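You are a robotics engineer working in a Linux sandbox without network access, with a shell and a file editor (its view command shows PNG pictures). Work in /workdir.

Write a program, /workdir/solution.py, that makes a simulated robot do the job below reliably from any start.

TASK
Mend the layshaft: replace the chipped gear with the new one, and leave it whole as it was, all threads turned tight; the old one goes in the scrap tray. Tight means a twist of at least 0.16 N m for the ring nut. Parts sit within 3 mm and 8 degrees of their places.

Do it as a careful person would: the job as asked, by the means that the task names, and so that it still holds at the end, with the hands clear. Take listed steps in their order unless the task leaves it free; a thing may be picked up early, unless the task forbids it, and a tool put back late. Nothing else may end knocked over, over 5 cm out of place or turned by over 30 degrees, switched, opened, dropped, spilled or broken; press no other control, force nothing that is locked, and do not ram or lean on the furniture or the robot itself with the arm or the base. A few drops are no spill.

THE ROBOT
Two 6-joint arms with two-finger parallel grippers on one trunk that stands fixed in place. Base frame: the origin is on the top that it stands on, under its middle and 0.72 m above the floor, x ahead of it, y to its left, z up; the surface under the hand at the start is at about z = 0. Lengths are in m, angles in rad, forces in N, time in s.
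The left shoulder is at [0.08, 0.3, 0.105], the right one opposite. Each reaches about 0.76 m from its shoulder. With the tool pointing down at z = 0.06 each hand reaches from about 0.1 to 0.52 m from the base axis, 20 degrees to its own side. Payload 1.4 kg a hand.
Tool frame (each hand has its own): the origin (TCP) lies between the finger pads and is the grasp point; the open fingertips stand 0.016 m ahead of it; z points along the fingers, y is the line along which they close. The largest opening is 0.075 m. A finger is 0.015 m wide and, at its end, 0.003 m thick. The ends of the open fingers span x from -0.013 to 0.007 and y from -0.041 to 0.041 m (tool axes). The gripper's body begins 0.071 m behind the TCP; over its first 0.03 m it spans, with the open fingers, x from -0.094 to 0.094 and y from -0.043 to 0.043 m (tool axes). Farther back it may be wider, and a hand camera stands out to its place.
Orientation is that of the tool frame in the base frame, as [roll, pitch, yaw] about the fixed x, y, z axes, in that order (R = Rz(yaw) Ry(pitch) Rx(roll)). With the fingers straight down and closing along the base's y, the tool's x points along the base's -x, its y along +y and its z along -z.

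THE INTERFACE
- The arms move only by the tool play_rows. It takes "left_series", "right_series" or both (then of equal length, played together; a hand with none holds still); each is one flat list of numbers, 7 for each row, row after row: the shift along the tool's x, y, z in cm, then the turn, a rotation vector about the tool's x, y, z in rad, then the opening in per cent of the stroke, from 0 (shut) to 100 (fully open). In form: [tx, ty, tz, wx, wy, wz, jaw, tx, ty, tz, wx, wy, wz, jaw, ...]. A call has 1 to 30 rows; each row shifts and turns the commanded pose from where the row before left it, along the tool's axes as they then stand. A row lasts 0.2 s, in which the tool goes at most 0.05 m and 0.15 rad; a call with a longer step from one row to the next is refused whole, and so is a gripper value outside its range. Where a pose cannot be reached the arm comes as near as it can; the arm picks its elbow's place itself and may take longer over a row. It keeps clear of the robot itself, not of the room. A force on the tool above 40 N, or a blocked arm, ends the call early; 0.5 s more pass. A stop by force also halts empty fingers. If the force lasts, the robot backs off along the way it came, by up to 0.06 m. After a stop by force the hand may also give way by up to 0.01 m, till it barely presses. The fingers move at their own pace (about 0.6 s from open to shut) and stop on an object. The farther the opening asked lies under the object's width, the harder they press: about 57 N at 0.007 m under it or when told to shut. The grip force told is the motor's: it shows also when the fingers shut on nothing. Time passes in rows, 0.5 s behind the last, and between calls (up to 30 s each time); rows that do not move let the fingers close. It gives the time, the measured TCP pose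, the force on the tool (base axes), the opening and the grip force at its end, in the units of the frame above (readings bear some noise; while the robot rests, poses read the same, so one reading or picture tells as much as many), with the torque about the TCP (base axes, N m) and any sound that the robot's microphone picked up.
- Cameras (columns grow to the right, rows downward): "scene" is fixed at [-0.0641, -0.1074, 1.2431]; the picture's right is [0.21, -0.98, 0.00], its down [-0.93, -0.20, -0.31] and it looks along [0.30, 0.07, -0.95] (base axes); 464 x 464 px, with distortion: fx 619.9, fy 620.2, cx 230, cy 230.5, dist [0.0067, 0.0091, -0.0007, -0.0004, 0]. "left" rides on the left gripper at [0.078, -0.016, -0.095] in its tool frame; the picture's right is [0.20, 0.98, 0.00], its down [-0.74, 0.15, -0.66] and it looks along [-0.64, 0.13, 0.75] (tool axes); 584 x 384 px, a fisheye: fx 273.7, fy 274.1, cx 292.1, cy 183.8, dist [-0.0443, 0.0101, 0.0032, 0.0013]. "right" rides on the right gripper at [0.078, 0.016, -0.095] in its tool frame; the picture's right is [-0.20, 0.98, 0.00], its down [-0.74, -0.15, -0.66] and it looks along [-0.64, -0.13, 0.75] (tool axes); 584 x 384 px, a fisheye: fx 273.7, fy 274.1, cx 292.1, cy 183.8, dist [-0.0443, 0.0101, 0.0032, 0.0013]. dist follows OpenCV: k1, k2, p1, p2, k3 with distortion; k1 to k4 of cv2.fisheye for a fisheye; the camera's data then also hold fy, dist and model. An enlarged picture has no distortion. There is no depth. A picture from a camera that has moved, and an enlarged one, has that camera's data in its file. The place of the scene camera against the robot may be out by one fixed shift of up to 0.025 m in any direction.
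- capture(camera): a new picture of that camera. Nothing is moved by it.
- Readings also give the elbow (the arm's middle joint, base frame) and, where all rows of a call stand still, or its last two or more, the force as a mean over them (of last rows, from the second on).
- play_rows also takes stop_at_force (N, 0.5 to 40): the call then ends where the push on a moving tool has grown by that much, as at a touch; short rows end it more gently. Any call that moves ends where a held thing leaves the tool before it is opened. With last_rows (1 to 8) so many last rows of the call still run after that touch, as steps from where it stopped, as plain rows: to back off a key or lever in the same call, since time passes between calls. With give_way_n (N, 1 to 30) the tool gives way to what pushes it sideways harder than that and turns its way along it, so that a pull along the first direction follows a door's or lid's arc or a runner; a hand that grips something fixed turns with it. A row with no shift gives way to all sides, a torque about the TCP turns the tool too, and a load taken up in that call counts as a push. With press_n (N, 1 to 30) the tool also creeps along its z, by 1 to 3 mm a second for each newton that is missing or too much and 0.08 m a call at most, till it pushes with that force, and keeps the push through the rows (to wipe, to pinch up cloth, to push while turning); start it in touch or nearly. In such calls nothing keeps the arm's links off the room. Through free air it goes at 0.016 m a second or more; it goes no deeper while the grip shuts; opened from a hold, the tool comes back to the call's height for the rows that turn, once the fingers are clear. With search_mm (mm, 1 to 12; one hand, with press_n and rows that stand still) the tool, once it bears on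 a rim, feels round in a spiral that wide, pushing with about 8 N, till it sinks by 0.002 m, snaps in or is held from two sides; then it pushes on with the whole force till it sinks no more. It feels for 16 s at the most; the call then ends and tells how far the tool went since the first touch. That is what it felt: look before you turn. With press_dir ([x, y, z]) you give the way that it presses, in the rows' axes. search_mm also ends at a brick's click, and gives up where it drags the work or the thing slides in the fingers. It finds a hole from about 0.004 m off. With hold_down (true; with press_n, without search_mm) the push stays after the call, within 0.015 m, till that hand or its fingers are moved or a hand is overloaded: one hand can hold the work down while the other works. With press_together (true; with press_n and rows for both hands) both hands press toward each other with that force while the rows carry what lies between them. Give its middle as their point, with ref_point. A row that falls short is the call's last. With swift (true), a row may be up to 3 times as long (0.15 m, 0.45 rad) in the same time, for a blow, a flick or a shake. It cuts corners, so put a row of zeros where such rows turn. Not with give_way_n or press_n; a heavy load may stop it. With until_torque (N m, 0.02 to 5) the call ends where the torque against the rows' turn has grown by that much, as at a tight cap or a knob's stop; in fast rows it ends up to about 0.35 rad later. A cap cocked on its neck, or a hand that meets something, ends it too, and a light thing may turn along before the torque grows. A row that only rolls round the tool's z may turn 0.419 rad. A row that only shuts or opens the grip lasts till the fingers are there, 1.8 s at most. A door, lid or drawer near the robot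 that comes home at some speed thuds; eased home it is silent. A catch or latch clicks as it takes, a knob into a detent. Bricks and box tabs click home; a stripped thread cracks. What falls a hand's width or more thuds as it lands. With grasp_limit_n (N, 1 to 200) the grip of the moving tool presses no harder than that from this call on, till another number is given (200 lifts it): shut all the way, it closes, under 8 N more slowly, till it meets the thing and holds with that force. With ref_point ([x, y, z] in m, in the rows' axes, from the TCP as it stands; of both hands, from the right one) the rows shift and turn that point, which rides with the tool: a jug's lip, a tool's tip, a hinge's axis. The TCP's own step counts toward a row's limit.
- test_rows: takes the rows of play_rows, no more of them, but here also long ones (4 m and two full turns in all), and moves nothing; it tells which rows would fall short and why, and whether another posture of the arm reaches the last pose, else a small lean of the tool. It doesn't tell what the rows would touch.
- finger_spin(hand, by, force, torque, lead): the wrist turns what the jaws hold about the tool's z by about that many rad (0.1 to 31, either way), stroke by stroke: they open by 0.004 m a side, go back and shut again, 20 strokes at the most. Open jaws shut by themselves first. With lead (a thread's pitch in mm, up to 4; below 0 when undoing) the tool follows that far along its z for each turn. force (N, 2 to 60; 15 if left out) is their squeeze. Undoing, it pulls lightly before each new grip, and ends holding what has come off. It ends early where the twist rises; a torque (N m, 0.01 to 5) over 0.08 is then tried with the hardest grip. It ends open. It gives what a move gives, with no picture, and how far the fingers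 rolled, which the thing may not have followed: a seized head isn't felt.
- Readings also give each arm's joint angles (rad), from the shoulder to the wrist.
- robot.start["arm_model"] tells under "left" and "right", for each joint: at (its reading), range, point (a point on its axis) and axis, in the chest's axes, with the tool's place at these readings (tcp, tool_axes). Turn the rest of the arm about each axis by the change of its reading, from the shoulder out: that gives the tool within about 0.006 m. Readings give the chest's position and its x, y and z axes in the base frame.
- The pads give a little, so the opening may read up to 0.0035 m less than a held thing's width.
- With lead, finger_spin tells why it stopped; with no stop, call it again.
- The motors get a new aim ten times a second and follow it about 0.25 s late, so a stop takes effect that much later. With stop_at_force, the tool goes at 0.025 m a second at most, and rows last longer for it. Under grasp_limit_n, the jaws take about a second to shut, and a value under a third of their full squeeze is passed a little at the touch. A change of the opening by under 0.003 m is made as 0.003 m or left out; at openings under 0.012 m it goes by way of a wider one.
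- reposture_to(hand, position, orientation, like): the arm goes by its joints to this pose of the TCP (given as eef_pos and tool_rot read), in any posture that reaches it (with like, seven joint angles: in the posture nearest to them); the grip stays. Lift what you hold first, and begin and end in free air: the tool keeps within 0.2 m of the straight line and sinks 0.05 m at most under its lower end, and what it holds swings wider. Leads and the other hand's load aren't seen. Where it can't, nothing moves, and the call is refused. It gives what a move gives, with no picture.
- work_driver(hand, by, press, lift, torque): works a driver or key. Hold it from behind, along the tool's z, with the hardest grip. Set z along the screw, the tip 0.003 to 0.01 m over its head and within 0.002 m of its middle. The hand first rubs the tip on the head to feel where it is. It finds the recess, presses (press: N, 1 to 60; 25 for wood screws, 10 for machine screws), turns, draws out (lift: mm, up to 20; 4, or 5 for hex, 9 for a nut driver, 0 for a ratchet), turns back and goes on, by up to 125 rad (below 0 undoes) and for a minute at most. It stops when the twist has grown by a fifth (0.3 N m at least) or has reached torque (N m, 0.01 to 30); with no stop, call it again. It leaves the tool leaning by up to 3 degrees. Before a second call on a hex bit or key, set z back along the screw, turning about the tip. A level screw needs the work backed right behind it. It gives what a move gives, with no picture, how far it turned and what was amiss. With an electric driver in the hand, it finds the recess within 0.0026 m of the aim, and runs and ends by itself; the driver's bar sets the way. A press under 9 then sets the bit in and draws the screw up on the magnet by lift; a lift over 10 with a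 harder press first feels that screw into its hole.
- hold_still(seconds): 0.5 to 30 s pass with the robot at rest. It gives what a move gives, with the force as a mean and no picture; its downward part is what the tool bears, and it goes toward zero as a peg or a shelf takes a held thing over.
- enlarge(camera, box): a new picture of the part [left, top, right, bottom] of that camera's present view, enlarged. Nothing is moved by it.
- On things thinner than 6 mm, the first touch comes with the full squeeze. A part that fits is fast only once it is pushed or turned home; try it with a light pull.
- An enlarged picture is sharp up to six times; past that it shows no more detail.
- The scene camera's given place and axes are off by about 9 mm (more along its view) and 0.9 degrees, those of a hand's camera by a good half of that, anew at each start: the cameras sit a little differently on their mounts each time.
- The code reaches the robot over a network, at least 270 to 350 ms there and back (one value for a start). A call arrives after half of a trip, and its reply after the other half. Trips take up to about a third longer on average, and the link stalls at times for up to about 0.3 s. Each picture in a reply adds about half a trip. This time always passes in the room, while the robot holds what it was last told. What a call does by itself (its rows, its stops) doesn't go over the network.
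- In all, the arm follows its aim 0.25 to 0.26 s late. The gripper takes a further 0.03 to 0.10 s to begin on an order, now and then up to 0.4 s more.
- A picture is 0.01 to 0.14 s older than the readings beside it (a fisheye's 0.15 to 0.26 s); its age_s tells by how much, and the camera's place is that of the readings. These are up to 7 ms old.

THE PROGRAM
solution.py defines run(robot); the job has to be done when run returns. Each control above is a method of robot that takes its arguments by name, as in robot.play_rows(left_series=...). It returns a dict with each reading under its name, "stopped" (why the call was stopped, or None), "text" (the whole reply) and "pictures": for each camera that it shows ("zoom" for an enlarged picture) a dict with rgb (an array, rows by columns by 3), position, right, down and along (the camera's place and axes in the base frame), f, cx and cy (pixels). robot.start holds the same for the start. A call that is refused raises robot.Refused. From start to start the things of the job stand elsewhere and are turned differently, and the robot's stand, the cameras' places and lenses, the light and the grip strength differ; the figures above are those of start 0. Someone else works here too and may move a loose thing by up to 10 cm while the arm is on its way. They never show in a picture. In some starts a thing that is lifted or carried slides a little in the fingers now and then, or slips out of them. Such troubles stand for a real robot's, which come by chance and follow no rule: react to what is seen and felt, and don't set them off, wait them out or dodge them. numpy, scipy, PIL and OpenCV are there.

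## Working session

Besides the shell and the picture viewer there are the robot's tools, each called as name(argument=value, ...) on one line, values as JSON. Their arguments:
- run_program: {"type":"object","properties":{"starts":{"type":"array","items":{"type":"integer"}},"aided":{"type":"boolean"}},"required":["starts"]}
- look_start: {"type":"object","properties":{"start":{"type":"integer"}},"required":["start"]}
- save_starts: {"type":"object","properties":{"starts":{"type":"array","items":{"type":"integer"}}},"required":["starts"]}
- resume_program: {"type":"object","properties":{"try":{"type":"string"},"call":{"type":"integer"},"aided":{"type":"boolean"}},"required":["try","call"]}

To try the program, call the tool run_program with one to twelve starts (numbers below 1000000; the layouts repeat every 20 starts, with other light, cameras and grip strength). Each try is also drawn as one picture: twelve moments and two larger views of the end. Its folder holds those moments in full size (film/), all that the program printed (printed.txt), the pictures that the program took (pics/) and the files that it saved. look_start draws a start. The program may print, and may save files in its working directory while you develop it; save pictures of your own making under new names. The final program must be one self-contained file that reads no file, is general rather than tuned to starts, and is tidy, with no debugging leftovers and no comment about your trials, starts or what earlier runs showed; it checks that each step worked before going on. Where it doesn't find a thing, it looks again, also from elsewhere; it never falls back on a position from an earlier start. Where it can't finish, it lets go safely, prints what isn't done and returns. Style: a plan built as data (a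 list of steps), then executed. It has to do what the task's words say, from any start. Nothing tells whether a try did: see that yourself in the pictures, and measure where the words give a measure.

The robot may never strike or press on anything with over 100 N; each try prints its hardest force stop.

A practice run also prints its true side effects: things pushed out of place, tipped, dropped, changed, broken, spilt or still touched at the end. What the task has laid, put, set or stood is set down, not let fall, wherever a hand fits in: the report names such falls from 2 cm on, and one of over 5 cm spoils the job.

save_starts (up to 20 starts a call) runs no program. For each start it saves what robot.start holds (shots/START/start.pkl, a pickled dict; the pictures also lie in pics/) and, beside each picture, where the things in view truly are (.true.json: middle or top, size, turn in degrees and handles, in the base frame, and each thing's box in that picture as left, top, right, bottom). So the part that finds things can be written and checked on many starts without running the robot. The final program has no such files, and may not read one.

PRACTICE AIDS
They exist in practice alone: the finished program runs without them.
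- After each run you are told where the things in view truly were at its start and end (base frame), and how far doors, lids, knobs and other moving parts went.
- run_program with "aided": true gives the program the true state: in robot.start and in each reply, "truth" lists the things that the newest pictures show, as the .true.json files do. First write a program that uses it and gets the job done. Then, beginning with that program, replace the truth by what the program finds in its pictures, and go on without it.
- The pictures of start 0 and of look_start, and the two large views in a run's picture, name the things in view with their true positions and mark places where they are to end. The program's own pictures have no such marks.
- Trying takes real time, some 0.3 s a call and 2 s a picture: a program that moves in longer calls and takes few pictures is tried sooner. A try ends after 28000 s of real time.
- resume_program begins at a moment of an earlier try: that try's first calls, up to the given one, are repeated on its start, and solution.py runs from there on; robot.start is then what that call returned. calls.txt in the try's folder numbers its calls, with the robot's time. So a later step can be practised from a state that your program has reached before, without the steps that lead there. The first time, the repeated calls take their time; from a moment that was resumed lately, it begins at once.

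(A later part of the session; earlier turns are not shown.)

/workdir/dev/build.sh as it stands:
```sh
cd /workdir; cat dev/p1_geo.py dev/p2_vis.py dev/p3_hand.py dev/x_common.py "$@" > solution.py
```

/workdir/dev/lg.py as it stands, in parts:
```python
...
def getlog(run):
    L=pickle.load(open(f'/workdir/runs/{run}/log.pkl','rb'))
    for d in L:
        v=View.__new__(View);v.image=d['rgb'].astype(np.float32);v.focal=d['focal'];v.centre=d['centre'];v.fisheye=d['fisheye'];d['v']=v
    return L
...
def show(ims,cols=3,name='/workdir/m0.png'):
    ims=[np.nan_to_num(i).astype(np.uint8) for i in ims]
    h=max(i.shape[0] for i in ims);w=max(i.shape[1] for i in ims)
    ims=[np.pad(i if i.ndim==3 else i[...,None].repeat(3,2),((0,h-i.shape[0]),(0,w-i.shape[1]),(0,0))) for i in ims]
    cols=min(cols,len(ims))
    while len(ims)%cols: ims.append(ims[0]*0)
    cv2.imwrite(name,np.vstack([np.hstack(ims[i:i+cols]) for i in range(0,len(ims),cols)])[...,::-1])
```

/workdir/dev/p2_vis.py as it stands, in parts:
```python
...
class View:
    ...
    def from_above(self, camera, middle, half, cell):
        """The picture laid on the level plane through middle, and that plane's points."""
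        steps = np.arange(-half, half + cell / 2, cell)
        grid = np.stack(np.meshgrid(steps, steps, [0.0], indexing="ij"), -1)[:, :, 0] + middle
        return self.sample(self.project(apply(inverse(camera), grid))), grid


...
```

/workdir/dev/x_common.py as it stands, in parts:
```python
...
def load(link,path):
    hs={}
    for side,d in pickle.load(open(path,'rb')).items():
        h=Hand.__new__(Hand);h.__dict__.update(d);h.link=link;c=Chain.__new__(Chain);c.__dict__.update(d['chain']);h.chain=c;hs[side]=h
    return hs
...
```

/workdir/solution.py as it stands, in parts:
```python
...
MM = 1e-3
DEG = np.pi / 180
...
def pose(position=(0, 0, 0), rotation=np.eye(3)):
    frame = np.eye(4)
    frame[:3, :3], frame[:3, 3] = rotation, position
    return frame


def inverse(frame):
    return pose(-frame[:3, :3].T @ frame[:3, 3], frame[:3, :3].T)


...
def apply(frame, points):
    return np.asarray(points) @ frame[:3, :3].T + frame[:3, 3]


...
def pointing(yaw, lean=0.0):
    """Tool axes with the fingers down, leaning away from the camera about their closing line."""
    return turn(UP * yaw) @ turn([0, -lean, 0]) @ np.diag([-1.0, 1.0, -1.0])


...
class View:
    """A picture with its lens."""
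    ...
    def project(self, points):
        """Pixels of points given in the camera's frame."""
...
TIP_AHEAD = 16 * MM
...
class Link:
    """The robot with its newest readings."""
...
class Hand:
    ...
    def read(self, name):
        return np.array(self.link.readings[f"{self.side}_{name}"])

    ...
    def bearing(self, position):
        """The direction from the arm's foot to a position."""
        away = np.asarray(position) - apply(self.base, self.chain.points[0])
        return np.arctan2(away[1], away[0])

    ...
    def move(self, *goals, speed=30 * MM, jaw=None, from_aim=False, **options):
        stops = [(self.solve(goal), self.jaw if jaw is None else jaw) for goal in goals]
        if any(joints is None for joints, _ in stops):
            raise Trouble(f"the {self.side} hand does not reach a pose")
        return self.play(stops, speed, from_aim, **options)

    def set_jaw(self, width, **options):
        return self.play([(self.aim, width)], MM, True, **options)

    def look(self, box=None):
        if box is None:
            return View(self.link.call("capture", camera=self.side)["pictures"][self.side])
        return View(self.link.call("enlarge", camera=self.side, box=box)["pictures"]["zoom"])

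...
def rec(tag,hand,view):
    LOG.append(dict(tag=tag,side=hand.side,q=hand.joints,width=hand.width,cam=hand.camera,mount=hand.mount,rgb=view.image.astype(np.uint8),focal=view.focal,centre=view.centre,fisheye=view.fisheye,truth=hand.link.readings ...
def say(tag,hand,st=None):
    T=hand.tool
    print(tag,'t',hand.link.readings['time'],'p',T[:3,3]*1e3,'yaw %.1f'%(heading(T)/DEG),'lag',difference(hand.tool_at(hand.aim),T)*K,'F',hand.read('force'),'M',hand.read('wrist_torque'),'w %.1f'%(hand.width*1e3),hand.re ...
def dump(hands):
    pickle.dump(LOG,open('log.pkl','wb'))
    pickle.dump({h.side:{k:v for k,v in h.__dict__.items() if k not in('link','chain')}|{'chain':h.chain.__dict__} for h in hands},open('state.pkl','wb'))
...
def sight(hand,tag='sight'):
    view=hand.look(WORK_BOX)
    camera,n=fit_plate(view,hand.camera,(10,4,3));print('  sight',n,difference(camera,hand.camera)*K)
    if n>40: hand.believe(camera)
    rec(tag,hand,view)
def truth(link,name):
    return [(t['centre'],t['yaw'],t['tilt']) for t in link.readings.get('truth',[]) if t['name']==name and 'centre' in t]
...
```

View /workdir/start0/pics/000_scene.png

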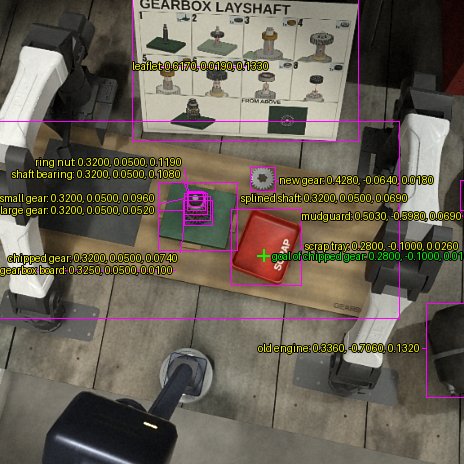

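```bash
cd /workdir && cat dev/lg.py dev/mont.py && ls runs/010_start3 runs/010_start3/pics | head -60 && tail -n 30 runs/010_start3/printed.txt && tail -n 5 runs/010_start3/calls.txt | cut -c1-200 && python3 -c "
import json;d=json.load(open('shots/3/pics/000_scene.true.json'));print(json.dumps(d)[:4000])"
```

```text
import pickle,sys,glob,json,time
exec(open('/workdir/dev/p1_geo.py').read()+open('/workdir/dev/p2_vis.py').read())
np.set_printoptions(precision=2,suppress=True,linewidth=200)
K=np.array([1e3,1e3,1e3,1/DEG,1/DEG,1/DEG])
def getlog(run):
    L=pickle.load(open(f'/workdir/runs/{run}/log.pkl','rb'))
    for d in L:
        v=View.__new__(View);v.image=d['rgb'].astype(np.float32);v.focal=d['focal'];v.centre=d['centre'];v.fisheye=d['fisheye'];d['v']=v
    return L
def draw(v,uv,col=(255,0,255),s=1,im=None):
    if im is None: im=cv2.resize(v.image.astype(np.uint8),None,fx=s,fy=s,interpolation=cv2.INTER_CUBIC)
    for u in uv:
        if np.isfinite(u).all():
            x,y=np.round((u+.5)*s-.5).astype(int)
            if 0<=x<im.shape[1] and 0<=y<im.shape[0]: im[y:y+(s>1)+1,x:x+(s>1)+1]=col
    return im
def show(ims,cols=3,name='/workdir/m0.png'):
    ims=[np.nan_to_num(i).astype(np.uint8) for i in ims]
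    h=max(i.shape[0] for i in ims);w=max(i.shape[1] for i in ims)
    ims=[np.pad(i if i.ndim==3 else i[...,None].repeat(3,2),((0,h-i.shape[0]),(0,w-i.shape[1]),(0,0))) for i in ims]
    cols=min(cols,len(ims))
    while len(ims)%cols: ims.append(ims[0]*0)
    cv2.imwrite(name,np.vstack([np.hstack(ims[i:i+cols]) for i in range(0,len(ims),cols)])[...,::-1])
import sys,glob
from PIL import Image, ImageDraw
def mont(files,out,cols=3,size=None):
    ims=[Image.open(f).convert('RGB') for f in files]
    if size: ims=[i.resize((size,int(i.height*size/i.width)),Image.LANCZOS) for i in ims]
    w=max(i.width for i in ims);h=max(i.height for i in ims)
    W=Image.new('RGB',(w*min(cols,len(ims)),h*((len(ims)+cols-1)//cols)))
    d=ImageDraw.Draw(W)
    for k,i in enumerate(ims):
        W.paste(i,((k%cols)*w,(k//cols)*h)); d.text(((k%cols)*w+3,(k//cols)*h+3),files[k].split('/')[-1],fill=(255,255,0))
    W.save(out)
if __name__=='__main__':
    mont(sys.argv[3:],'/workdir/m0.png',int(sys.argv[1]),int(sys.argv[2]) or None)
runs/010_start3:
calls.txt
film
film.png
log.pkl
pics
printed.txt
solution.py
state.pkl

runs/010_start3/pics:
000_left.json
000_left.png
000_right.json
000_right.png
000_scene.json
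000_scene.png
002_left.json
002_left.png
005_zoom.json
005_zoom.png
007_zoom.json
007_zoom.png
010_zoom.json
010_zoom.png
012_zoom.json
012_zoom.png
015_zoom.json
015_zoom.png
017_zoom.json
017_zoom.png
020_zoom.json
020_zoom.png
022_zoom.json
022_zoom.png
027_zoom.json
027_zoom.png
031_zoom.json
031_zoom.png
036_zoom.json
036_zoom.png
044_zoom.json
044_zoom.png
052_zoom.json
052_zoom.png
056_zoom.json
056_zoom.png
061_zoom.json
061_zoom.png
069_zoom.json
069_zoom.png
078_zoom.json
078_zoom.png
083_zoom.json
083_zoom.png
089_zoom.json
089_zoom.png
099_zoom.json
099_zoom.png
108_zoom.json
turn 12 t 220.5 p [  0.74  -0.19 136.48] yaw 14.2 lag [-1.28  0.05 -0.2  -0.13  0.03  1.  ] F [ 6.7 -5.4  2.4] M [ 0.04  0.02 -0.11] w 27.0 15.6  
pull t 221.7 p [  0.59  -0.56 136.39] yaw 14.0 lag [-1.13  0.41  3.89 -0.4  -0.12  1.11] F [ -6.5   5.3 -11.9] M [-0.14 -0.06 -0.07] w 27.0 15.8  
  sight 153 [ 0.26  0.59  0.53 -0.04  0.02  0.12]
[([0.32, 0.05, 0.125], 18.0, 0)] [([0.32, 0.05, 0.069], -90.0, 0)]
  sight 169 [-1.6  -1.64  0.8   0.8   0.02  0.15]
turn 13 t 237.1 p [  0.     0.18 136.61] yaw 14.4 lag [-0.54 -0.32 -0.01  0.04  0.31  0.79] F [ 3.3 -2.3  0.5] M [0.03 0.   0.  ] w 26.7 14.8  
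pull t 238.5 p [  0.39   0.77 137.36] yaw 14.5 lag [-0.93 -0.91  3.24 -0.18  0.05  0.67] F [ -8.4   7.3 -14. ] M [-0.1  -0.12 -0.01] w 26.7 15.0  
  sight 155 [ 0.96  1.17  0.16 -0.74 -0.06 -0.24]
[([0.32, 0.05, 0.125], 137.0, 0)] [([0.32, 0.05, 0.069], -90.0, 0)]
turn 14 t 253.6 p [ -0.09  -0.63 137.02] yaw 14.1 lag [-0.45  0.49 -0.08 -0.17  0.37  1.01] F [ 4.5 -4.7  3.2] M [-0.01  0.05 -0.1 ] w 26.7 15.8  
pull t 254.9 p [ -0.48  -0.3  136.98] yaw 14.1 lag [-0.06  0.16  3.96 -0.39  0.1   1.01] F [ -6.8   5.6 -11. ] M [-0.15 -0.11 -0.03] w 26.7 15.9  
  sight 154 [ 1.42  0.61  0.51 -0.19 -0.03  0.19]
[([0.32, 0.05, 0.126], -105.0, 0)] [([0.32, 0.05, 0.069], -90.0, 0)]
turn 15 t 269.8 p [  1.81  -0.18 137.11] yaw 14.7 lag [-2.35  0.03  0.16 -0.22  0.54  0.47] F [ 5.2 -4.2  4.4] M [ 0.01  0.06 -0.06] w 27.3 15.8  
pull t 271.0 p [  1.36   0.14 137.9 ] yaw 14.8 lag [-1.9  -0.28  3.37 -0.4   0.32  0.36] F [ -6.1   5.5 -12.1] M [-0.15 -0.11 -0.02] w 27.3 16.1  
  sight 150 [-0.61  0.03 -0.54  0.11  0.01 -0.11]
[([0.32, 0.05, 0.126], 15.0, 0)] [([0.32, 0.05, 0.069], -90.0, 0)]
  sight 171 [-1.8  -1.57  1.1   0.86  0.01  0.2 ]
turn 16 t 286.4 p [  0.2    0.54 137.3 ] yaw 14.1 lag [-0.74 -0.68  0.3  -0.43  0.22  1.03] F [ 3.5 -3.5  1.7] M [-0.25 -0.12 -0.04] w 26.7 14.3  
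pull t 287.7 p [  0.24  -0.03 138.09] yaw 14.2 lag [-0.78 -0.11  3.51 -0.43  0.22  0.98] F [ -8.9   7.5 -14.2] M [-0.16 -0.09 -0.07] w 26.7 15.0  
  sight 154 [ 1.05  1.91  0.49 -0.77  0.13 -0.25]
[([0.32, 0.05, 0.126], 134.0, 0)] [([0.32, 0.05, 0.069], -90.0, 0)]
turn 17 t 302.7 p [  0.52   0.28 138.46] yaw 14.4 lag [-1.06 -0.42 -0.53  0.02  0.31  0.76] F [ 3.7 -2.8  3. ] M [-0.15 -0.11 -0.09] w 26.7 15.8  
pull t 304.0 p [  0.31   0.46 138.14] yaw 14.4 lag [-0.85 -0.6   3.79 -0.27 -0.04  0.77] F [ -6.6   5.8 -10.1] M [-0.14 -0.12 -0.03] w 26.7 16.0  
  sight 155 [ 0.15 -0.34  0.45 -0.04 -0.17  0.06]
[([0.32, 0.05, 0.127], -106.0, 0)] [([0.32, 0.05, 0.069], -90.0, 0)]
turn 18 t 319.0 p [  1.52   0.13 137.3 ] yaw 14.3 lag [-2.06 -0.27  0.96 -0.11  0.54  0.81] F [ 5.9 -4.2  3.4] M [ 0.09  0.06 -0.04] w 27.0 15.8  
pull t 320.5 p [  1.7   -0.31 141.75] yaw 14.5 lag [-2.24  0.16  0.51  0.09  0.68  0.7 ] F [-2.7  0.8 -3.2] M [ 0.01 -0.05 -0.03] w 27.0 15.4  
  sight 154 [-0.13  0.14  0.23  0.01  0.   -0.04]
[([0.32, 0.049, 0.132], 13.0, 1)] [([0.32, 0.05, 0.069], -90.0, 0)]
158 314.8 s play_rows
159 319.0 s play_rows
160 320.5 s play_rows
161 320.9 s enlarge
162 321.4 s enlarge
{"time_s": 0.0, "things": [{"name": "large gear", "centre": [0.32, 0.05, 0.052], "size": [0.057, 0.057, 0.012], "yaw": -90.0, "tilt": 0, "foot_top_z": [0.046, 0.058], "box": [178, 226, 209, 250]}, {"name": "new gear", "centre": [0.316, -0.079, 0.018], "size": [0.051, 0.051, 0.012], "yaw": -116.0, "tilt": 0, "foot_top_z": [0.012, 0.024], "box": [246, 213, 273, 241]}, {"name": "small gear", "centre": [0.32, 0.05, 0.096], "size": [0.043, 0.043, 0.012], "yaw": -90.0, "tilt": 0, "foot_top_z": [0.09, 0.102], "box": [179, 215, 205, 240]}, {"name": "bronze spacer", "centre": [0.32, 0.05, 0.063], "size": [0.03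, 0.03, 0.01], "yaw": -90.0, "tilt": 0, "foot_top_z": [0.058, 0.068]}, {"name": "shaft bearing", "centre": [0.32, 0.05, 0.108], "size": [0.035, 0.035, 0.011], "yaw": -90.0, "tilt": 0, "foot_top_z": [0.102, 0.113], "box": [181, 216, 201, 236]}, {"name": "ring nut", "centre": [0.32, 0.05, 0.119], "size": [0.028, 0.028, 0.011], "yaw": -90.0, "tilt": 0, "foot_top_z": [0.114, 0.125], "box": [183, 216, 199, 232]}, {"name": "chipped gear", "centre": [0.32, 0.05, 0.074], "size": [0.051, 0.051, 0.012], "yaw": -90.0, "tilt": 0, "foot_top_z": [0.068, 0.08], "box": [179, 221, 207, 245]}, {"name": "scrap tray", "top": [0.34, -0.24, 0.016], "size": [0.116, 0.096], "yaw": -90.0}, {"name": "scrap tray", "centre": [0.34, -0.24, 0.026], "size": [0.13, 0.11, 0.028], "yaw": -90.0, "tilt": 0, "foot_top_z": [0.012, 0.04], "box": [298, 164, 377, 230]}, {"name": "gearbox board", "centre": [0.325, 0.05, 0.01], "size": [0.8, 0.29, 0.019], "yaw": -90.0, "tilt": 0, "foot_top_z": [0.0, 0.019], "box": [-5, 131, 412, 345]}, {"name": "splined shaft", "centre": [0.32, 0.05, 0.069], "size": [0.14, 0.12, 0.114], "yaw": -90.0, "tilt": 0, "foot_top_z": [0.012, 0.126], "box": [153, 202, 237, 276]}, {"name": "leaflet", "centre": [0.58, 0.05, 0.133], "size": [0.42, 0.193, 0.265], "yaw": -90.0, "tilt": 0, "foot_top_z": [0.0, 0.265], "box": [17, -6, 279, 186]}, {"name": "mudguard", "centre": [0.503, -0.598, 0.069], "size": [0.232, 0.242, 0.137], "yaw": -90.0, "tilt": 0, "foot_top_z": [0.0, 0.138], "box": [454, 41, 466, 83]}, {"name": "old engine", "centre": [0.336, -0.706, 0.132], "size": [0.566, 0.553, 0.263], "yaw": -90.0, "tilt": 0, "foot_top_z": [0.0, 0.264]}, {"name": "polish pot", "centre": [0.656, -0.645, 0.015], "size": [0.042, 0.063, 0.03], "yaw": -90.0, "tilt": 0, "foot_top_z": [0.0, 0.03], "box": [460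, 18, 466, 36]}]}
```

```bash
cd /workdir && cat > dev/x3.py <<'EOF'
def zoom_at(h,point,half):
    v=View(h.link.robot.start['pictures'][h.side]) if False else h.wide
    u=v.project(apply(inverse(h.camera),point))
    return h.look([int(u[0]-half),int(u[1]-half),int(u[0]-half)+2*half,int(u[1]-half)+2*half])
def run(robot):
    link=Link(robot);H=load(link,'/workdir/runs/010_start3/state.pkl');L,R=H['left'],H['right']
    try:
        h=L;O=np.zeros(3)
        h.wide=h.look()
        y0=h.bearing(O)
        def at(p,yaw,lean): 
            R=pointing(yaw,lean)
            return pose(np.array(p)-R@[0,0,TIP_AHEAD],R)
        def inhand(tag,half=50):
            rec(tag,h,zoom_at(h,apply(h.tool,[0,0,.008]),half))
        lean=2*DEG
        say('up',h,h.move(at([0,0,.140],y0+60*DEG,lean),speed=4*MM))
        inhand('nut held');sight(h)
        spots=dict(nut=[-.06,.16],bearing=[0.02,.16],small=[-.06,.25],spacer=[0.02,.25],chipped=[0.08,.2])
        def put(name,tip):
            x,y=spots[name];yw=h.bearing([x,y,0])
            h.move(at([0,0.06,.145],yw,lean),at([x,y,.10],yw,lean),at([x,y,.025+tip],yw,lean))
            say('over',h)
            say('down',h,h.move(at([x,y,.008+tip],yw,lean),speed=2*MM,stop_at_force=6))
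            inhand(name+' down')
            h.aim=h.joints
            h.set_jaw(min(.075,h.width+.016))
            h.move(at([x,y,.045],yw,lean),speed=10*MM)
            h.set_jaw(.075)
            rec(name+' lies',h,zoom_at(h,[x,y,.02],50))
            rec(name+' wide',h,h.look())
            h.move(at([x,y,.12],yw,lean),at([0,0.05,.145],y0,lean),at([0,0,.140],y0,lean))
        put('nut',.002)
        for name,true,foot,d in (('bearing','shaft bearing',.102,.035),('small','small gear',.090,.043),('spacer','bronze spacer',.080,.030),('chipped','chipped gear',.068,.051)):
            sight(h)
            rec('before '+name,h,zoom_at(h,[0,0,foot+.02],45))
            h.move(at([0,0,foot+.002],y0,lean),jaw=min(.075,d+.016),speed=10*MM)
            sight(h)
            h.move(at([0,0,foot+.002],y0,lean));say('at '+name,h)
            h.set_jaw(0,grasp_limit_n=25);say('grip',h)
            inhand(name+' gripped',60)
            for z in (foot+.012,foot+.024,.140):
                say('lift',h,h.move(at([0,0,z],y0,lean),speed=3*MM,from_aim=True,stop_at_force=20));print(truth(link,true),truth(link,'splined shaft'))
            inhand(name+' held',60);sight(h);print(truth(link,true),truth(link,'splined shaft'))
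            put(name,.002)
        sight(h)
        rec('bare',h,zoom_at(h,[0,0,.11],45))
        rec('bare',h,zoom_at(h,[0,0,.09],45))
        h.move(at([0.05,0,.10],y0,25*DEG) if False else at([0,0,.140],y0,lean))
    finally:
        del h.wide
        dump([L,R])
EOF
sh dev/build.sh dev/x3.py; python3 -c "import ast;ast.parse(open('solution.py').read())"
```

```text
(no output)
```

resume_program(try="010_start3", call=162, aided=true)

```text
start 3: the program ran to its end; ended at 463 s after 101 calls; force stops 0; side effects: none; picture: runs/011_start3/film.png
truly, at the start (base frame, m): large gear middle [0.32, 0.05, 0.052], turned -90.0 degrees; new gear middle [0.316, -0.079, 0.018], turned -116.0 degrees; small gear middle [0.32, 0.05, 0.096], turned -90.0 degrees; bronze spacer middle [0.32, 0.05, 0.063], turned -90.0 degrees; shaft bearing middle [0.32, 0.05, 0.108], turned -90.0 degrees; ring nut middle [0.32, 0.05, 0.119], turned -90.0 degrees; chipped gear middle [0.32, 0.05, 0.074], turned -90.0 degrees; scrap tray top [0.34, -0.24, 0.016], turned -90.0 degrees; scrap tray middle [0.34, -0.24, 0.026], turned -90.0 degrees; gearbox board middle [0.325, 0.05, 0.01], turned -90.0 degrees; splined shaft middle [0.32, 0.05, 0.069], turned -90.0 degrees; leaflet middle [0.58, 0.05, 0.133], turned -90.0 degrees; mudguard middle [0.503, -0.598, 0.069], turned -90.0 degrees; old engine middle [0.336, -0.706, 0.132], turned -90.0 degrees; polish pot middle [0.656, -0.645, 0.015], turned -90.0 degrees
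truly, at the end (base frame, m): large gear middle [0.32, 0.05, 0.052], turned -90.0 degrees; new gear middle [0.316, -0.079, 0.018], turned -116.0 degrees; small gear middle [0.257, 0.303, 0.02], turned -45.0 degrees; bronze spacer middle [0.32, 0.05, 0.063], turned -90.0 degrees; bronze spacer middle [0.342, 0.303, 0.019], turned -46.0 degrees; shaft bearing middle [0.34, 0.213, 0.02], turned -63.0 degrees; ring nut middle [0.256, 0.21, 0.02], turned -27.0 degrees; chipped gear middle [0.399, 0.254, 0.02], turned -55.0 degrees; scrap tray top [0.34, -0.24, 0.016], turned -90.0 degrees; splined shaft middle [0.32, 0.05, 0.069], turned -90.0 degrees; scrap tray middle [0.34, -0.24, 0.026], turned -90.0 degrees; gearbox board middle [0.325, 0.05, 0.01], turned -90.0 degrees; leaflet middle [0.58, 0.05, 0.133], turned -90.0 degrees; mudguard middle [0.503, -0.598, 0.069], turned -90.0 degrees; old engine middle [0.336, -0.706, 0.132], turned -90.0 degrees; polish pot middle [0.656, -0.645, 0.015], turned -90.0 degrees
105], -91.0, 0)] [([0.32, 0.05, 0.069], -90.0, 0)]
lift t 411.4 p [  0.85  -0.97 154.32] yaw -44.9 lag [-1.25  1.37  1.67  0.09  0.07  0.01] F [-3.8  5.2 -3.9] M [-0.06  0.    0.02] w 29.0 27.0  
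[([0.32, 0.05, 0.063], -90.0, 0), ([0.323, 0.047, 0.141], -91.0, 1)] [([0.32, 0.05, 0.069], -90.0, 0)]
  sight 160 [ 0.34 -0.13 -0.07 -0.3  -0.09  0.15]
[([0.32, 0.05, 0.063], -90.0, 0), ([0.323, 0.047, 0.141], -91.0, 1)] [([0.32, 0.05, 0.069], -90.0, 0)]
over t 416.5 p [ 16.86 252.13  45.57] yaw 0.2 lag [ 2.58 -2.13 -2.58 -0.5   0.23 -0.26] F [0.6 0.1 2. ] M [0.05 0.05 0.03] w 29.0 27.1  
down t 419.6 p [ 20.05 250.96  30.01] yaw 0.2 lag [0. 0. 0. 0. 0. 0.] F [-4.7  1.  -1.1] M [ 0.07 -0.05  0.  ] w 29.0 26.7 stopped in row 11 (left hand): the force on the tool changed by as much as was asked; the commanded pose now lies on the row's line, as far along as the tool got 
  sight 181 [-0.29 -0.63  0.38 -0.07 -0.06 -0.24]
  sight 151 [ 0.02  0.37 -1.06  0.2   0.15  0.03]
at chipped t 433.9 p [ 0.26  0.33 85.63] yaw -44.7 lag [-0.65  0.07  0.37 -0.14  0.23 -0.16] F [ 3.  -4.8  1.2] M [ 0.03  0.05 -0.01] w 67.0 0.0  
grip t 435.9 p [ 0.29  0.36 85.62] yaw -44.6 lag [-0.68  0.04  0.37  0.14  0.19 -0.27] F [-4.1  3.  -0.3] M [-0.01 -0.11  0.03] w 50.5 21.0  
lift t 438.2 p [ 0.04  0.37 95.1 ] yaw -44.6 lag [-0.44  0.03  0.89  0.02 -0.01 -0.27] F [-4.4  4.8 -2.9] M [-0.03 -0.03  0.02] w 50.5 21.2  
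[([0.32, 0.05, 0.084], -91.0, 0)] [([0.32, 0.05, 0.069], -90.0, 0)]
lift t 440.1 p [ -0.05   0.46 107.37] yaw -44.6 lag [-0.35 -0.06  0.62  0.1   0.07 -0.27] F [-4.1  2.7 -3.3] M [-0.05 -0.06 -0.01] w 50.5 20.7  
[([0.32, 0.05, 0.096], -91.0, 0)] [([0.32, 0.05, 0.069], -90.0, 0)]
lift t 444.1 p [  0.3   -0.34 154.9 ] yaw -44.6 lag [-0.69  0.74  1.09  0.19  0.55 -0.22] F [-4.9  3.4 -4.3] M [-0.08  0.04 -0.02] w 50.5 20.6  
[([0.321, 0.049, 0.144], -91.0, 1)] [([0.32, 0.05, 0.069], -90.0, 0)]
  sight 143 [-0.04  0.49  0.73 -0.32 -0.28  0.19]
[([0.321, 0.049, 0.144], -91.0, 1)] [([0.32, 0.05, 0.069], -90.0, 0)]
over t 448.9 p [ 79.89 202.76  46.55] yaw -8.4 lag [-0.44 -2.68 -3.56 -0.59  0.13 -0.2 ] F [ 0.2 -0.2  1.8] M [0.09 0.07 0.03] w 50.5 20.6  
down t 451.8 p [ 79.22 201.36  30.78] yaw -8.5 lag [0. 0. 0. 0. 0. 0.] F [-1.7  0.3  1. ] M [-0.03 -0.02  0.02] w 50.5 20.8 stopped in row 10 (left hand): the force on the tool changed by as much as was asked; the commanded pose now lies on the row's line, as far along as the tool got 
  sight 183 [ 0.18 -0.77  0.23  0.19  0.2  -0.09]
```

```bash
cd /workdir && cut -c1-230 runs/011_start3/printed.txt | head -60; cat > /tmp/v.py <<'EOF'
exec(open('/workdir/dev/lg.py').read())
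L=getlog('011_start3')
for i,d in enumerate(L): print(i,d['tag'],end='; ')
show([d['rgb'] for d in L if d['tag'].startswith('before') or d['tag']=='bare'])
EOF
python3 /tmp/v.py
```

```text
up t 323.9 p [ -1.64  -0.91 156.42] yaw 15.2 lag [ 1.11  0.76 -0.43  0.03 -0.21 -0.05] F [-6.1  5.7 -4.3] M [ 0.   -0.04  0.  ] w 27.0 16.0  
  sight 161 [ 0.29 -0.3   0.47 -0.1  -0.03  0.14]
over t 328.6 p [-62.78 161.39  43.7 ] yaw -24.6 lag [ 2.27 -1.15 -0.71 -0.19 -0.09 -0.59] F [-0.2 -0.4  2. ] M [0.06 0.04 0.07] w 27.0 16.1  
down t 331.2 p [-60.92 159.91  30.77] yaw -25.1 lag [0. 0. 0. 0. 0. 0.] F [-0.6 -1.2  1.2] M [ 0.01 -0.01  0.  ] w 27.0 15.9 stopped in row 9 (left hand): the force on the tool changed by as much as was asked; the commanded pose n
  sight 170 [-1.25 -1.76 -0.36  0.32  0.3  -0.25]
  sight 154 [0.68 0.27 0.01 0.1  0.1  0.11]
at bearing t 344.1 p [  0.15   0.53 119.62] yaw -44.6 lag [-0.54 -0.14  0.37 -0.1  -0.15 -0.22] F [-1.1  0.3 -1.6] M [ 0.04  0.07 -0.02] w 51.0 0.1  
grip t 346.3 p [ -0.72   0.62 120.46] yaw -44.3 lag [0. 0. 0. 0. 0. 0.] F [ 0.8 -1.8  1.3] M [ 0.    0.   -0.01] w 34.2 20.7  
lift t 348.4 p [ -0.12   0.33 130.1 ] yaw -44.6 lag [-0.28  0.07 -0.11  0.43  0.22 -0.22] F [-3.3  3.5 -2.2] M [-0.02 -0.01  0.01] w 34.2 21.4  
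[([0.32, 0.049, 0.117], -89.0, 0)] [([0.32, 0.05, 0.069], -90.0, 0)]
lift t 350.1 p [  0.11   0.1  142.47] yaw -44.6 lag [-0.51  0.3  -0.48  0.47  0.26 -0.22] F [-5.   4.3 -4. ] M [-0.01 -0.05  0.02] w 34.2 20.9  
[([0.321, 0.049, 0.13], -89.0, 1)] [([0.32, 0.05, 0.069], -90.0, 0)]
lift t 351.9 p [  0.7   -0.49 156.59] yaw -44.6 lag [-1.09  0.88 -0.6   0.59  0.38 -0.22] F [-4.2  4.5 -4. ] M [-0.03 -0.05  0.02] w 34.2 20.6  
[([0.321, 0.049, 0.143], -89.0, 1)] [([0.32, 0.05, 0.069], -90.0, 0)]
  sight 149 [-0.45  0.3   0.13  0.01 -0.06  0.05]
[([0.321, 0.049, 0.143], -89.0, 1)] [([0.32, 0.05, 0.069], -90.0, 0)]
over t 356.0 p [ 19.2  163.66  44.94] yaw -18.1 lag [ 0.27 -3.48 -1.95 -0.63 -0.12 -0.25] F [-0.9 -0.8  0.8] M [0.05 0.05 0.03] w 34.2 21.1  
down t 358.9 p [ 19.08 161.16  30.54] yaw -18.4 lag [0. 0. 0. 0. 0. 0.] F [0.3 1.2 1.6] M [-0.02 -0.01  0.  ] w 34.2 20.6 stopped in row 10 (left hand): the force on the tool changed by as much as was asked; the commanded pose now
  sight 172 [-0.31 -0.27  0.24 -0.11  0.02 -0.03]
  sight 152 [ 0.71  0.33  0.05  0.23 -0.22  0.01]
at small t 372.0 p [  0.15   0.73 108.2 ] yaw -44.7 lag [-0.55 -0.33 -0.21 -0.31  0.12 -0.13] F [-0.1 -0.4 -1.9] M [ 0.04  0.   -0.07] w 58.9 0.0  
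grip t 373.9 p [  0.94  -0.1  109.79] yaw -44.8 lag [-1.34  0.49 -1.8  -0.19  0.4  -0.08] F [ 0.2 -0.6 -0.8] M [-0.06 -0.04 -0.02] w 42.3 20.9  
lift t 376.2 p [  0.8    0.05 117.56] yaw -44.8 lag [-1.19  0.34  0.43 -0.15  0.44 -0.08] F [-1.3  1.  -2.3] M [-0.03 -0.05 -0.01] w 42.3 20.5  
[([0.32, 0.05, 0.104], -90.0, 0)] [([0.32, 0.05, 0.069], -90.0, 0)]
lift t 377.9 p [  1.02  -0.17 130.53] yaw -44.8 lag [-1.41  0.57 -0.54 -0.03  0.56 -0.08] F [-4.1  4.  -3.6] M [-0.04 -0.01  0.  ] w 42.3 20.2  
[([0.32, 0.049, 0.117], -90.0, 0)] [([0.32, 0.05, 0.069], -90.0, 0)]
lift t 380.5 p [  1.4    0.07 156.41] yaw -44.8 lag [-1.8   0.32 -0.42  0.05  0.65 -0.02] F [-4.9  4.6 -3.6] M [-0.02 -0.02 -0.02] w 42.3 21.0  
[([0.32, 0.05, 0.143], -90.0, 0)] [([0.32, 0.05, 0.069], -90.0, 0)]
  sight 146 [-0.7  -0.19 -0.32 -0.23  0.11  0.09]
[([0.32, 0.05, 0.143], -90.0, 0)] [([0.32, 0.05, 0.069], -90.0, 0)]
over t 385.7 p [-63.15 249.93  44.37] yaw 0.4 lag [ 2.58  0.07 -1.38 -0.27 -0.   -0.53] F [0.1 0.4 0.6] M [0.05 0.06 0.01] w 42.3 21.1  
down t 388.5 p [-61.62 250.98  29.68] yaw 0.1 lag [0. 0. 0. 0. 0. 0.] F [ 0.8 -0.4  0.9] M [ 0.04 -0.01  0.  ] w 42.3 20.5 stopped in row 10 (left hand): the force on the tool changed by as much as was asked; the commanded pose no
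  sight 179 [ 0.37 -0.07  0.42 -0.07  0.04 -0.15]
  sight 155 [ 0.02  0.51 -0.37  0.35  0.1   0.04]
at spacer t 402.3 p [-1.4   2.02 98.41] yaw -45.0 lag [ 1.01 -1.63 -0.43 -0.6  -0.22  0.12] F [ 4.5 -3.7  8. ] M [ 0.07  0.08 -0.06] w 46.1 0.1  
grip t 404.4 p [-1.99  0.77 98.42] yaw -44.8 lag [ 1.59 -0.38 -0.44 -0.32 -0.5  -0.04] F [0.8 0.3 1.8] M [ 0.02  0.07 -0.03] w 29.0 26.9  
lift t 406.5 p [ -1.59   1.35 106.58] yaw -44.7 lag [ 1.2  -0.96  1.41 -0.48 -0.5  -0.1 ] F [ 0.   0.2 -0.6] M [-0.02 -0.02 -0.02] w 29.0 26.4  
[([0.32, 0.05, 0.063], -90.0, 0), ([0.32, 0.049, 0.093], -91.0, 0)] [([0.32, 0.05, 0.069], -90.0, 0)]
lift t 408.1 p [ -0.86   0.74 118.92] yaw -44.9 lag [ 0.46 -0.35  1.07 -0.32 -0.34  0.01] F [-4.5  3.9 -3.2] M [-0.01  0.01 -0.03] w 29.0 26.3  
[([0.32, 0.05, 0.063], -90.0, 0), ([0.321, 0.049, 0.105], -91.0, 0)] [([0.32, 0.05, 0.069], -90.0, 0)]
lift t 411.4 p [  0.85  -0.97 154.32] yaw -44.9 lag [-1.25  1.37  1.67  0.09  0.07  0.01] F [-3.8  5.2 -3.9] M [-0.06  0.    0.02] w 29.0 27.0  
[([0.32, 0.05, 0.063], -90.0, 0), ([0.323, 0.047, 0.141], -91.0, 1)] [([0.32, 0.05, 0.069], -90.0, 0)]
  sight 160 [ 0.34 -0.13 -0.07 -0.3  -0.09  0.15]
[([0.32, 0.05, 0.063], -90.0, 0), ([0.323, 0.047, 0.141], -91.0, 1)] [([0.32, 0.05, 0.069], -90.0, 0)]
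over t 416.5 p [ 16.86 252.13  45.57] yaw 0.2 lag [ 2.58 -2.13 -2.58 -0.5   0.23 -0.26] F [0.6 0.1 2. ] M [0.05 0.05 0.03] w 29.0 27.1  
down t 419.6 p [ 20.05 250.96  30.01] yaw 0.2 lag [0. 0. 0. 0. 0. 0.] F [-4.7  1.  -1.1] M [ 0.07 -0.05  0.  ] w 29.0 26.7 stopped in row 11 (left hand): the force on the tool changed by as much as was asked; the commanded pose no
  sight 181 [-0.29 -0.63  0.38 -0.07 -0.06 -0.24]
  sight 151 [ 0.02  0.37 -1.06  0.2   0.15  0.03]
at chipped t 433.9 p [ 0.26  0.33 85.63] yaw -44.7 lag [-0.65  0.07  0.37 -0.14  0.23 -0.16] F [ 3.  -4.8  1.2] M [ 0.03  0.05 -0.01] w 67.0 0.0  
grip t 435.9 p [ 0.29  0.36 85.62] yaw -44.6 lag [-0.68  0.04  0.37  0.14  0.19 -0.27] F [-4.1  3.  -0.3] M [-0.01 -0.11  0.03] w 50.5 21.0  
lift t 438.2 p [ 0.04  0.37 95.1 ] yaw -44.6 lag [-0.44  0.03  0.89  0.02 -0.01 -0.27] F [-4.4  4.8 -2.9] M [-0.03 -0.03  0.02] w 50.5 21.2  
[([0.32, 0.05, 0.084], -91.0, 0)] [([0.32, 0.05, 0.069], -90.0, 0)]
lift t 440.1 p [ -0.05   0.46 107.37] yaw -44.6 lag [-0.35 -0.06  0.62  0.1   0.07 -0.27] F [-4.1  2.7 -3.3] M [-0.05 -0.06 -0.01] w 50.5 20.7  
[([0.32, 0.05, 0.096], -91.0, 0)] [([0.32, 0.05, 0.069], -90.0, 0)]
lift t 444.1 p [  0.3   -0.34 154.9 ] yaw -44.6 lag [-0.69  0.74  1.09  0.19  0.55 -0.22] F [-4.9  3.4 -4.3] M [-0.08  0.04 -0.02] w 50.5 20.6  
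[([0.321, 0.049, 0.144], -91.0, 1)] [([0.32, 0.05, 0.069], -90.0, 0)]
  sight 143 [-0.04  0.49  0.73 -0.32 -0.28  0.19]
[([0.321, 0.049, 0.144], -91.0, 1)] [([0.32, 0.05, 0.069], -90.0, 0)]
over t 448.9 p [ 79.89 202.76  46.55] yaw -8.4 lag [-0.44 -2.68 -3.56 -0.59  0.13 -0.2 ] F [ 0.2 -0.2  1.8] M [0.09 0.07 0.03] w 50.5 20.6  
down t 451.8 p [ 79.22 201.36  30.78] yaw -8.5 lag [0. 0. 0. 0. 0. 0.] F [-1.7  0.3  1. ] M [-0.03 -0.02  0.02] w 50.5 20.8 stopped in row 10 (left hand): the force on the tool changed by as much as was asked; the commanded pose n
0 nut held; 1 sight; 2 nut down; 3 nut lies; 4 nut wide; 5 sight; 6 before bearing; 7 sight; 8 bearing gripped; 9 bearing held; 10 sight; 11 bearing down; 12 bearing lies; 13 bearing wide; 14 sight; 15 before small; 16 sight; 17 small gripped; 18 small held; 19 sight; 20 small down; 21 small lies; 22 small wide; 23 sight; 24 before spacer; 25 sight; 26 spacer gripped; 27 spacer held; 28 sight; 29 spacer down; 30 spacer lies; 31 spacer wide; 32 sight; 33 before chipped; 34 sight; 35 chipped gripped; 36 chipped held; 37 sight; 38 chipped down; 39 chipped lies; 40 chipped wide; 41 sight; 42 bare; 43 bare; 
```

View /workdir/m0.png

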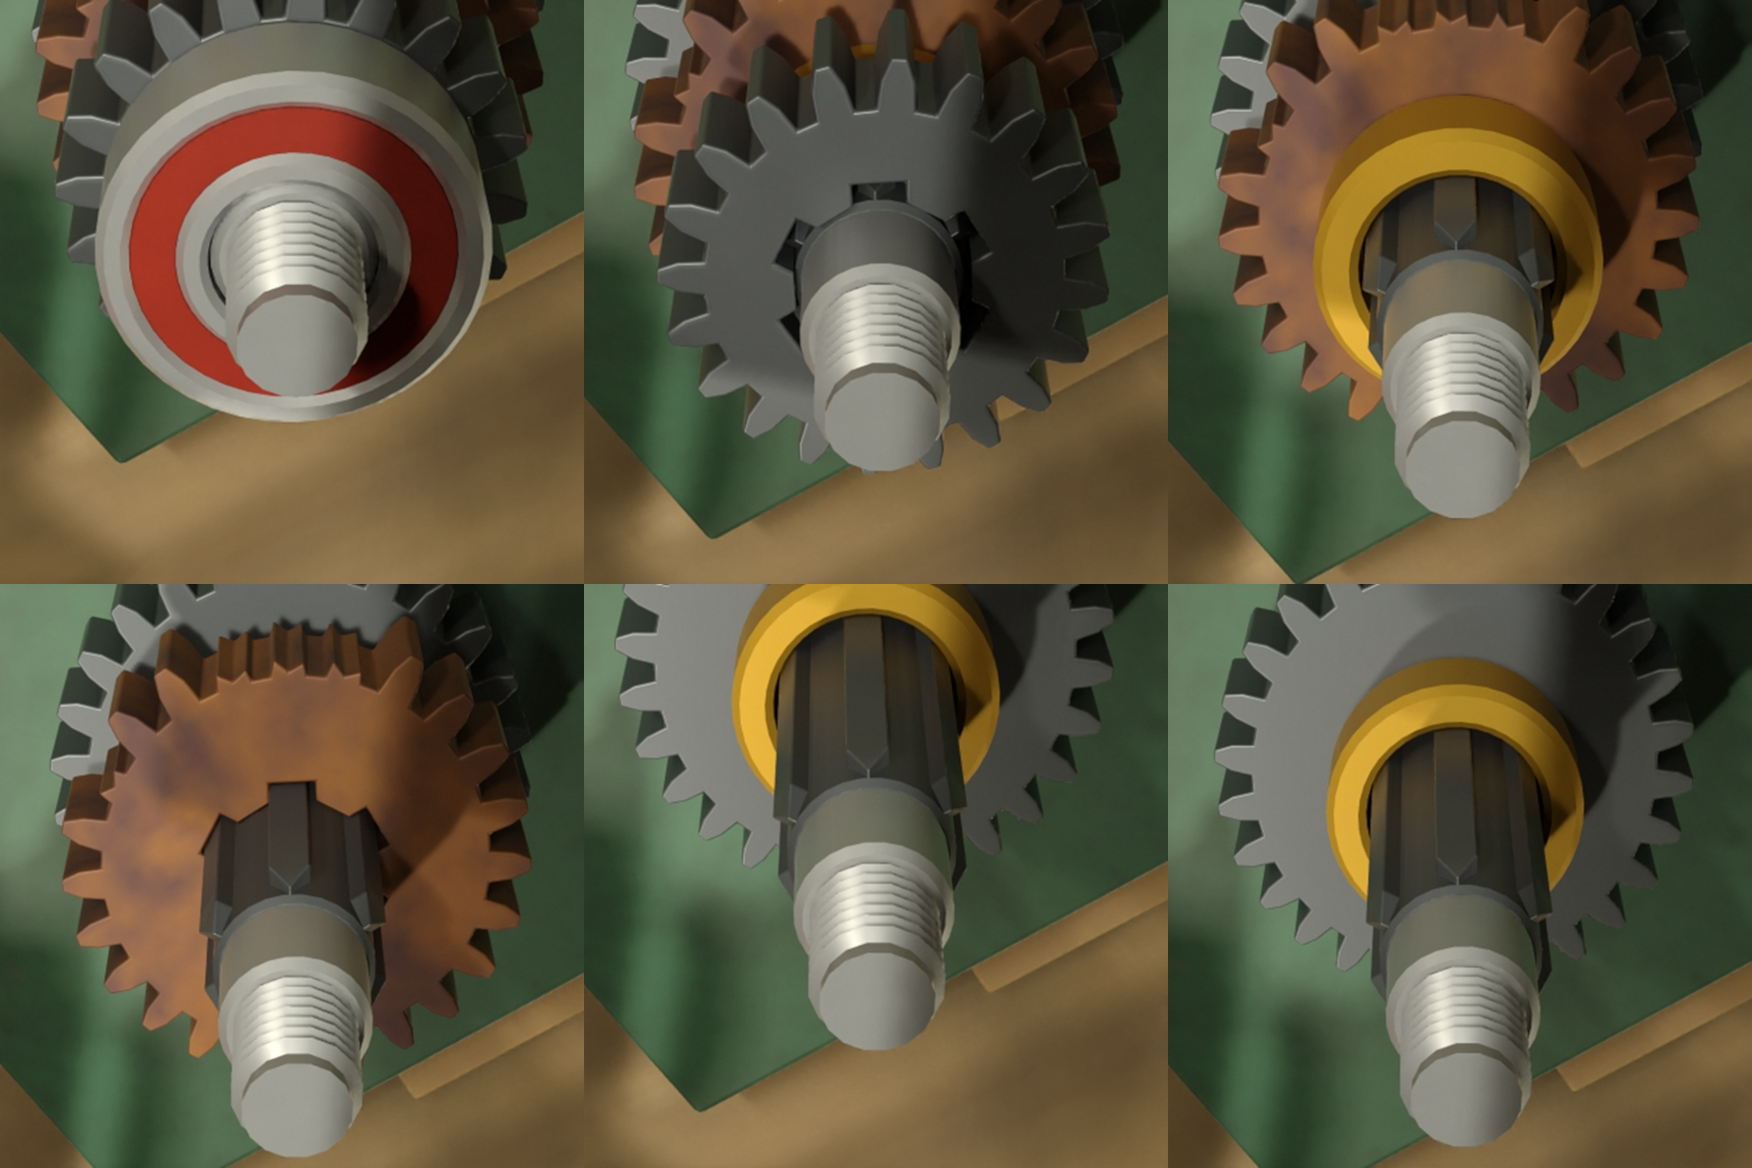

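```bash
cd /workdir && cat > /tmp/v.py <<'EOF'
exec(open('/workdir/dev/lg.py').read())
L=getlog('011_start3')
show([cv2.resize(d['rgb'],(440,440),interpolation=cv2.INTER_AREA) for k in ('held','lies') for d in L if d['tag'].endswith(k)]+[L[i]['rgb'][:,72:512] for i in (22,40)],cols=4)
EOF
python3 /tmp/v.py
```

```text
(no output)
```

View /workdir/m0.png

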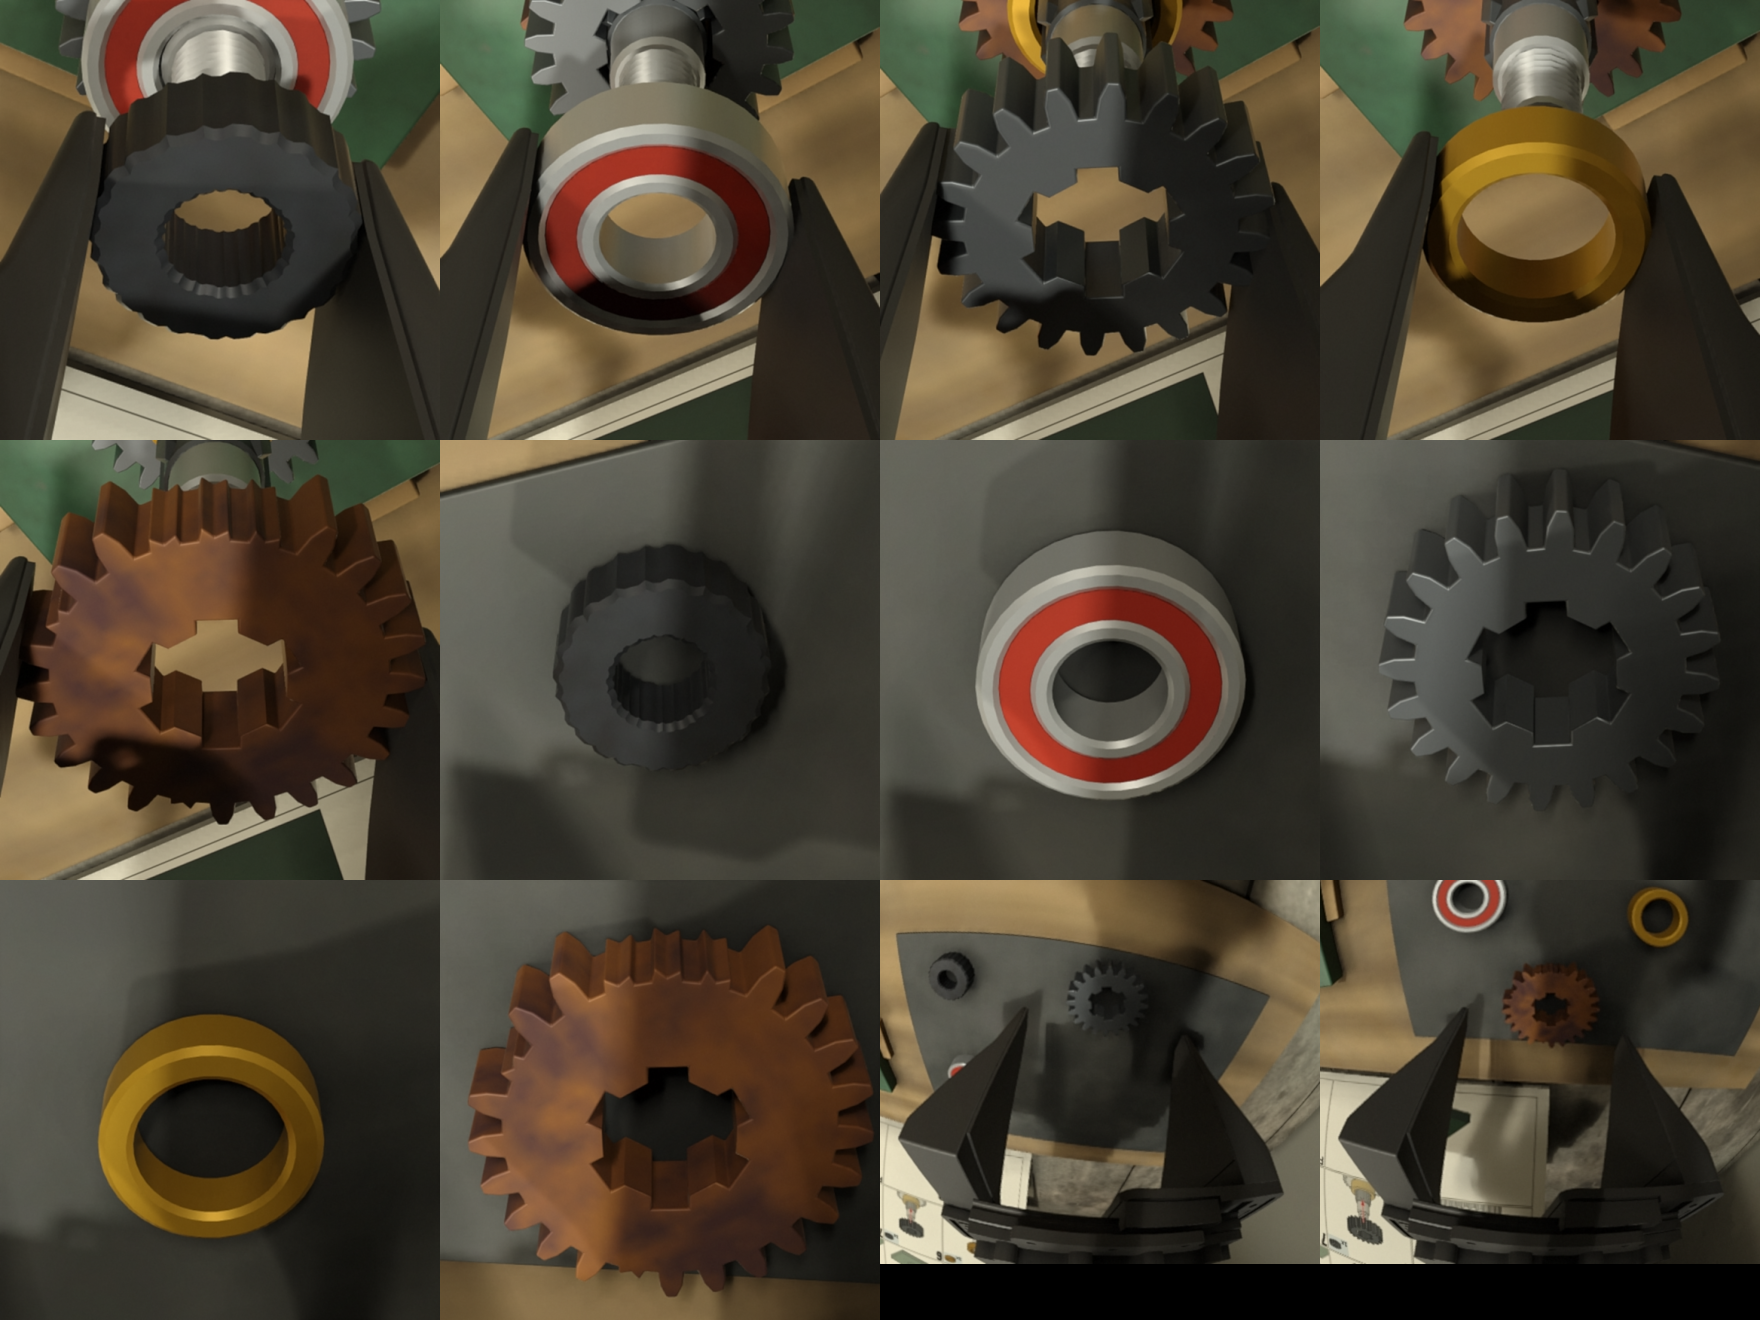

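```bash
cd /workdir
cat > /tmp/v.py <<'EOF'
exec(open('/workdir/dev/lg.py').read())
L=getlog('011_start3')
ims=[]
for i,z in ((6,.113),(15,.102),(24,.090),(33,.080),(43,.101),(43,.113)):
    d=L[i];im,g=d['v'].from_above(d['cam'],[0,0,z],.029,.0001)
    im=np.nan_to_num(im*1.4).clip(0,255).astype(np.uint8).copy()
    for r in (5,10,15,20,25):
        for a in np.arange(0,360,3)*DEG: im[int(round(290+r*10*np.cos(a))),int(round(290+r*10*np.sin(a)))]=(0,255,255)
    im[290,::4]=(0,255,255);im[::4,290]=(0,255,255)
    ims.append(im)
show(ims)
EOF
python3 /tmp/v.py
```

```text
(no output)
```

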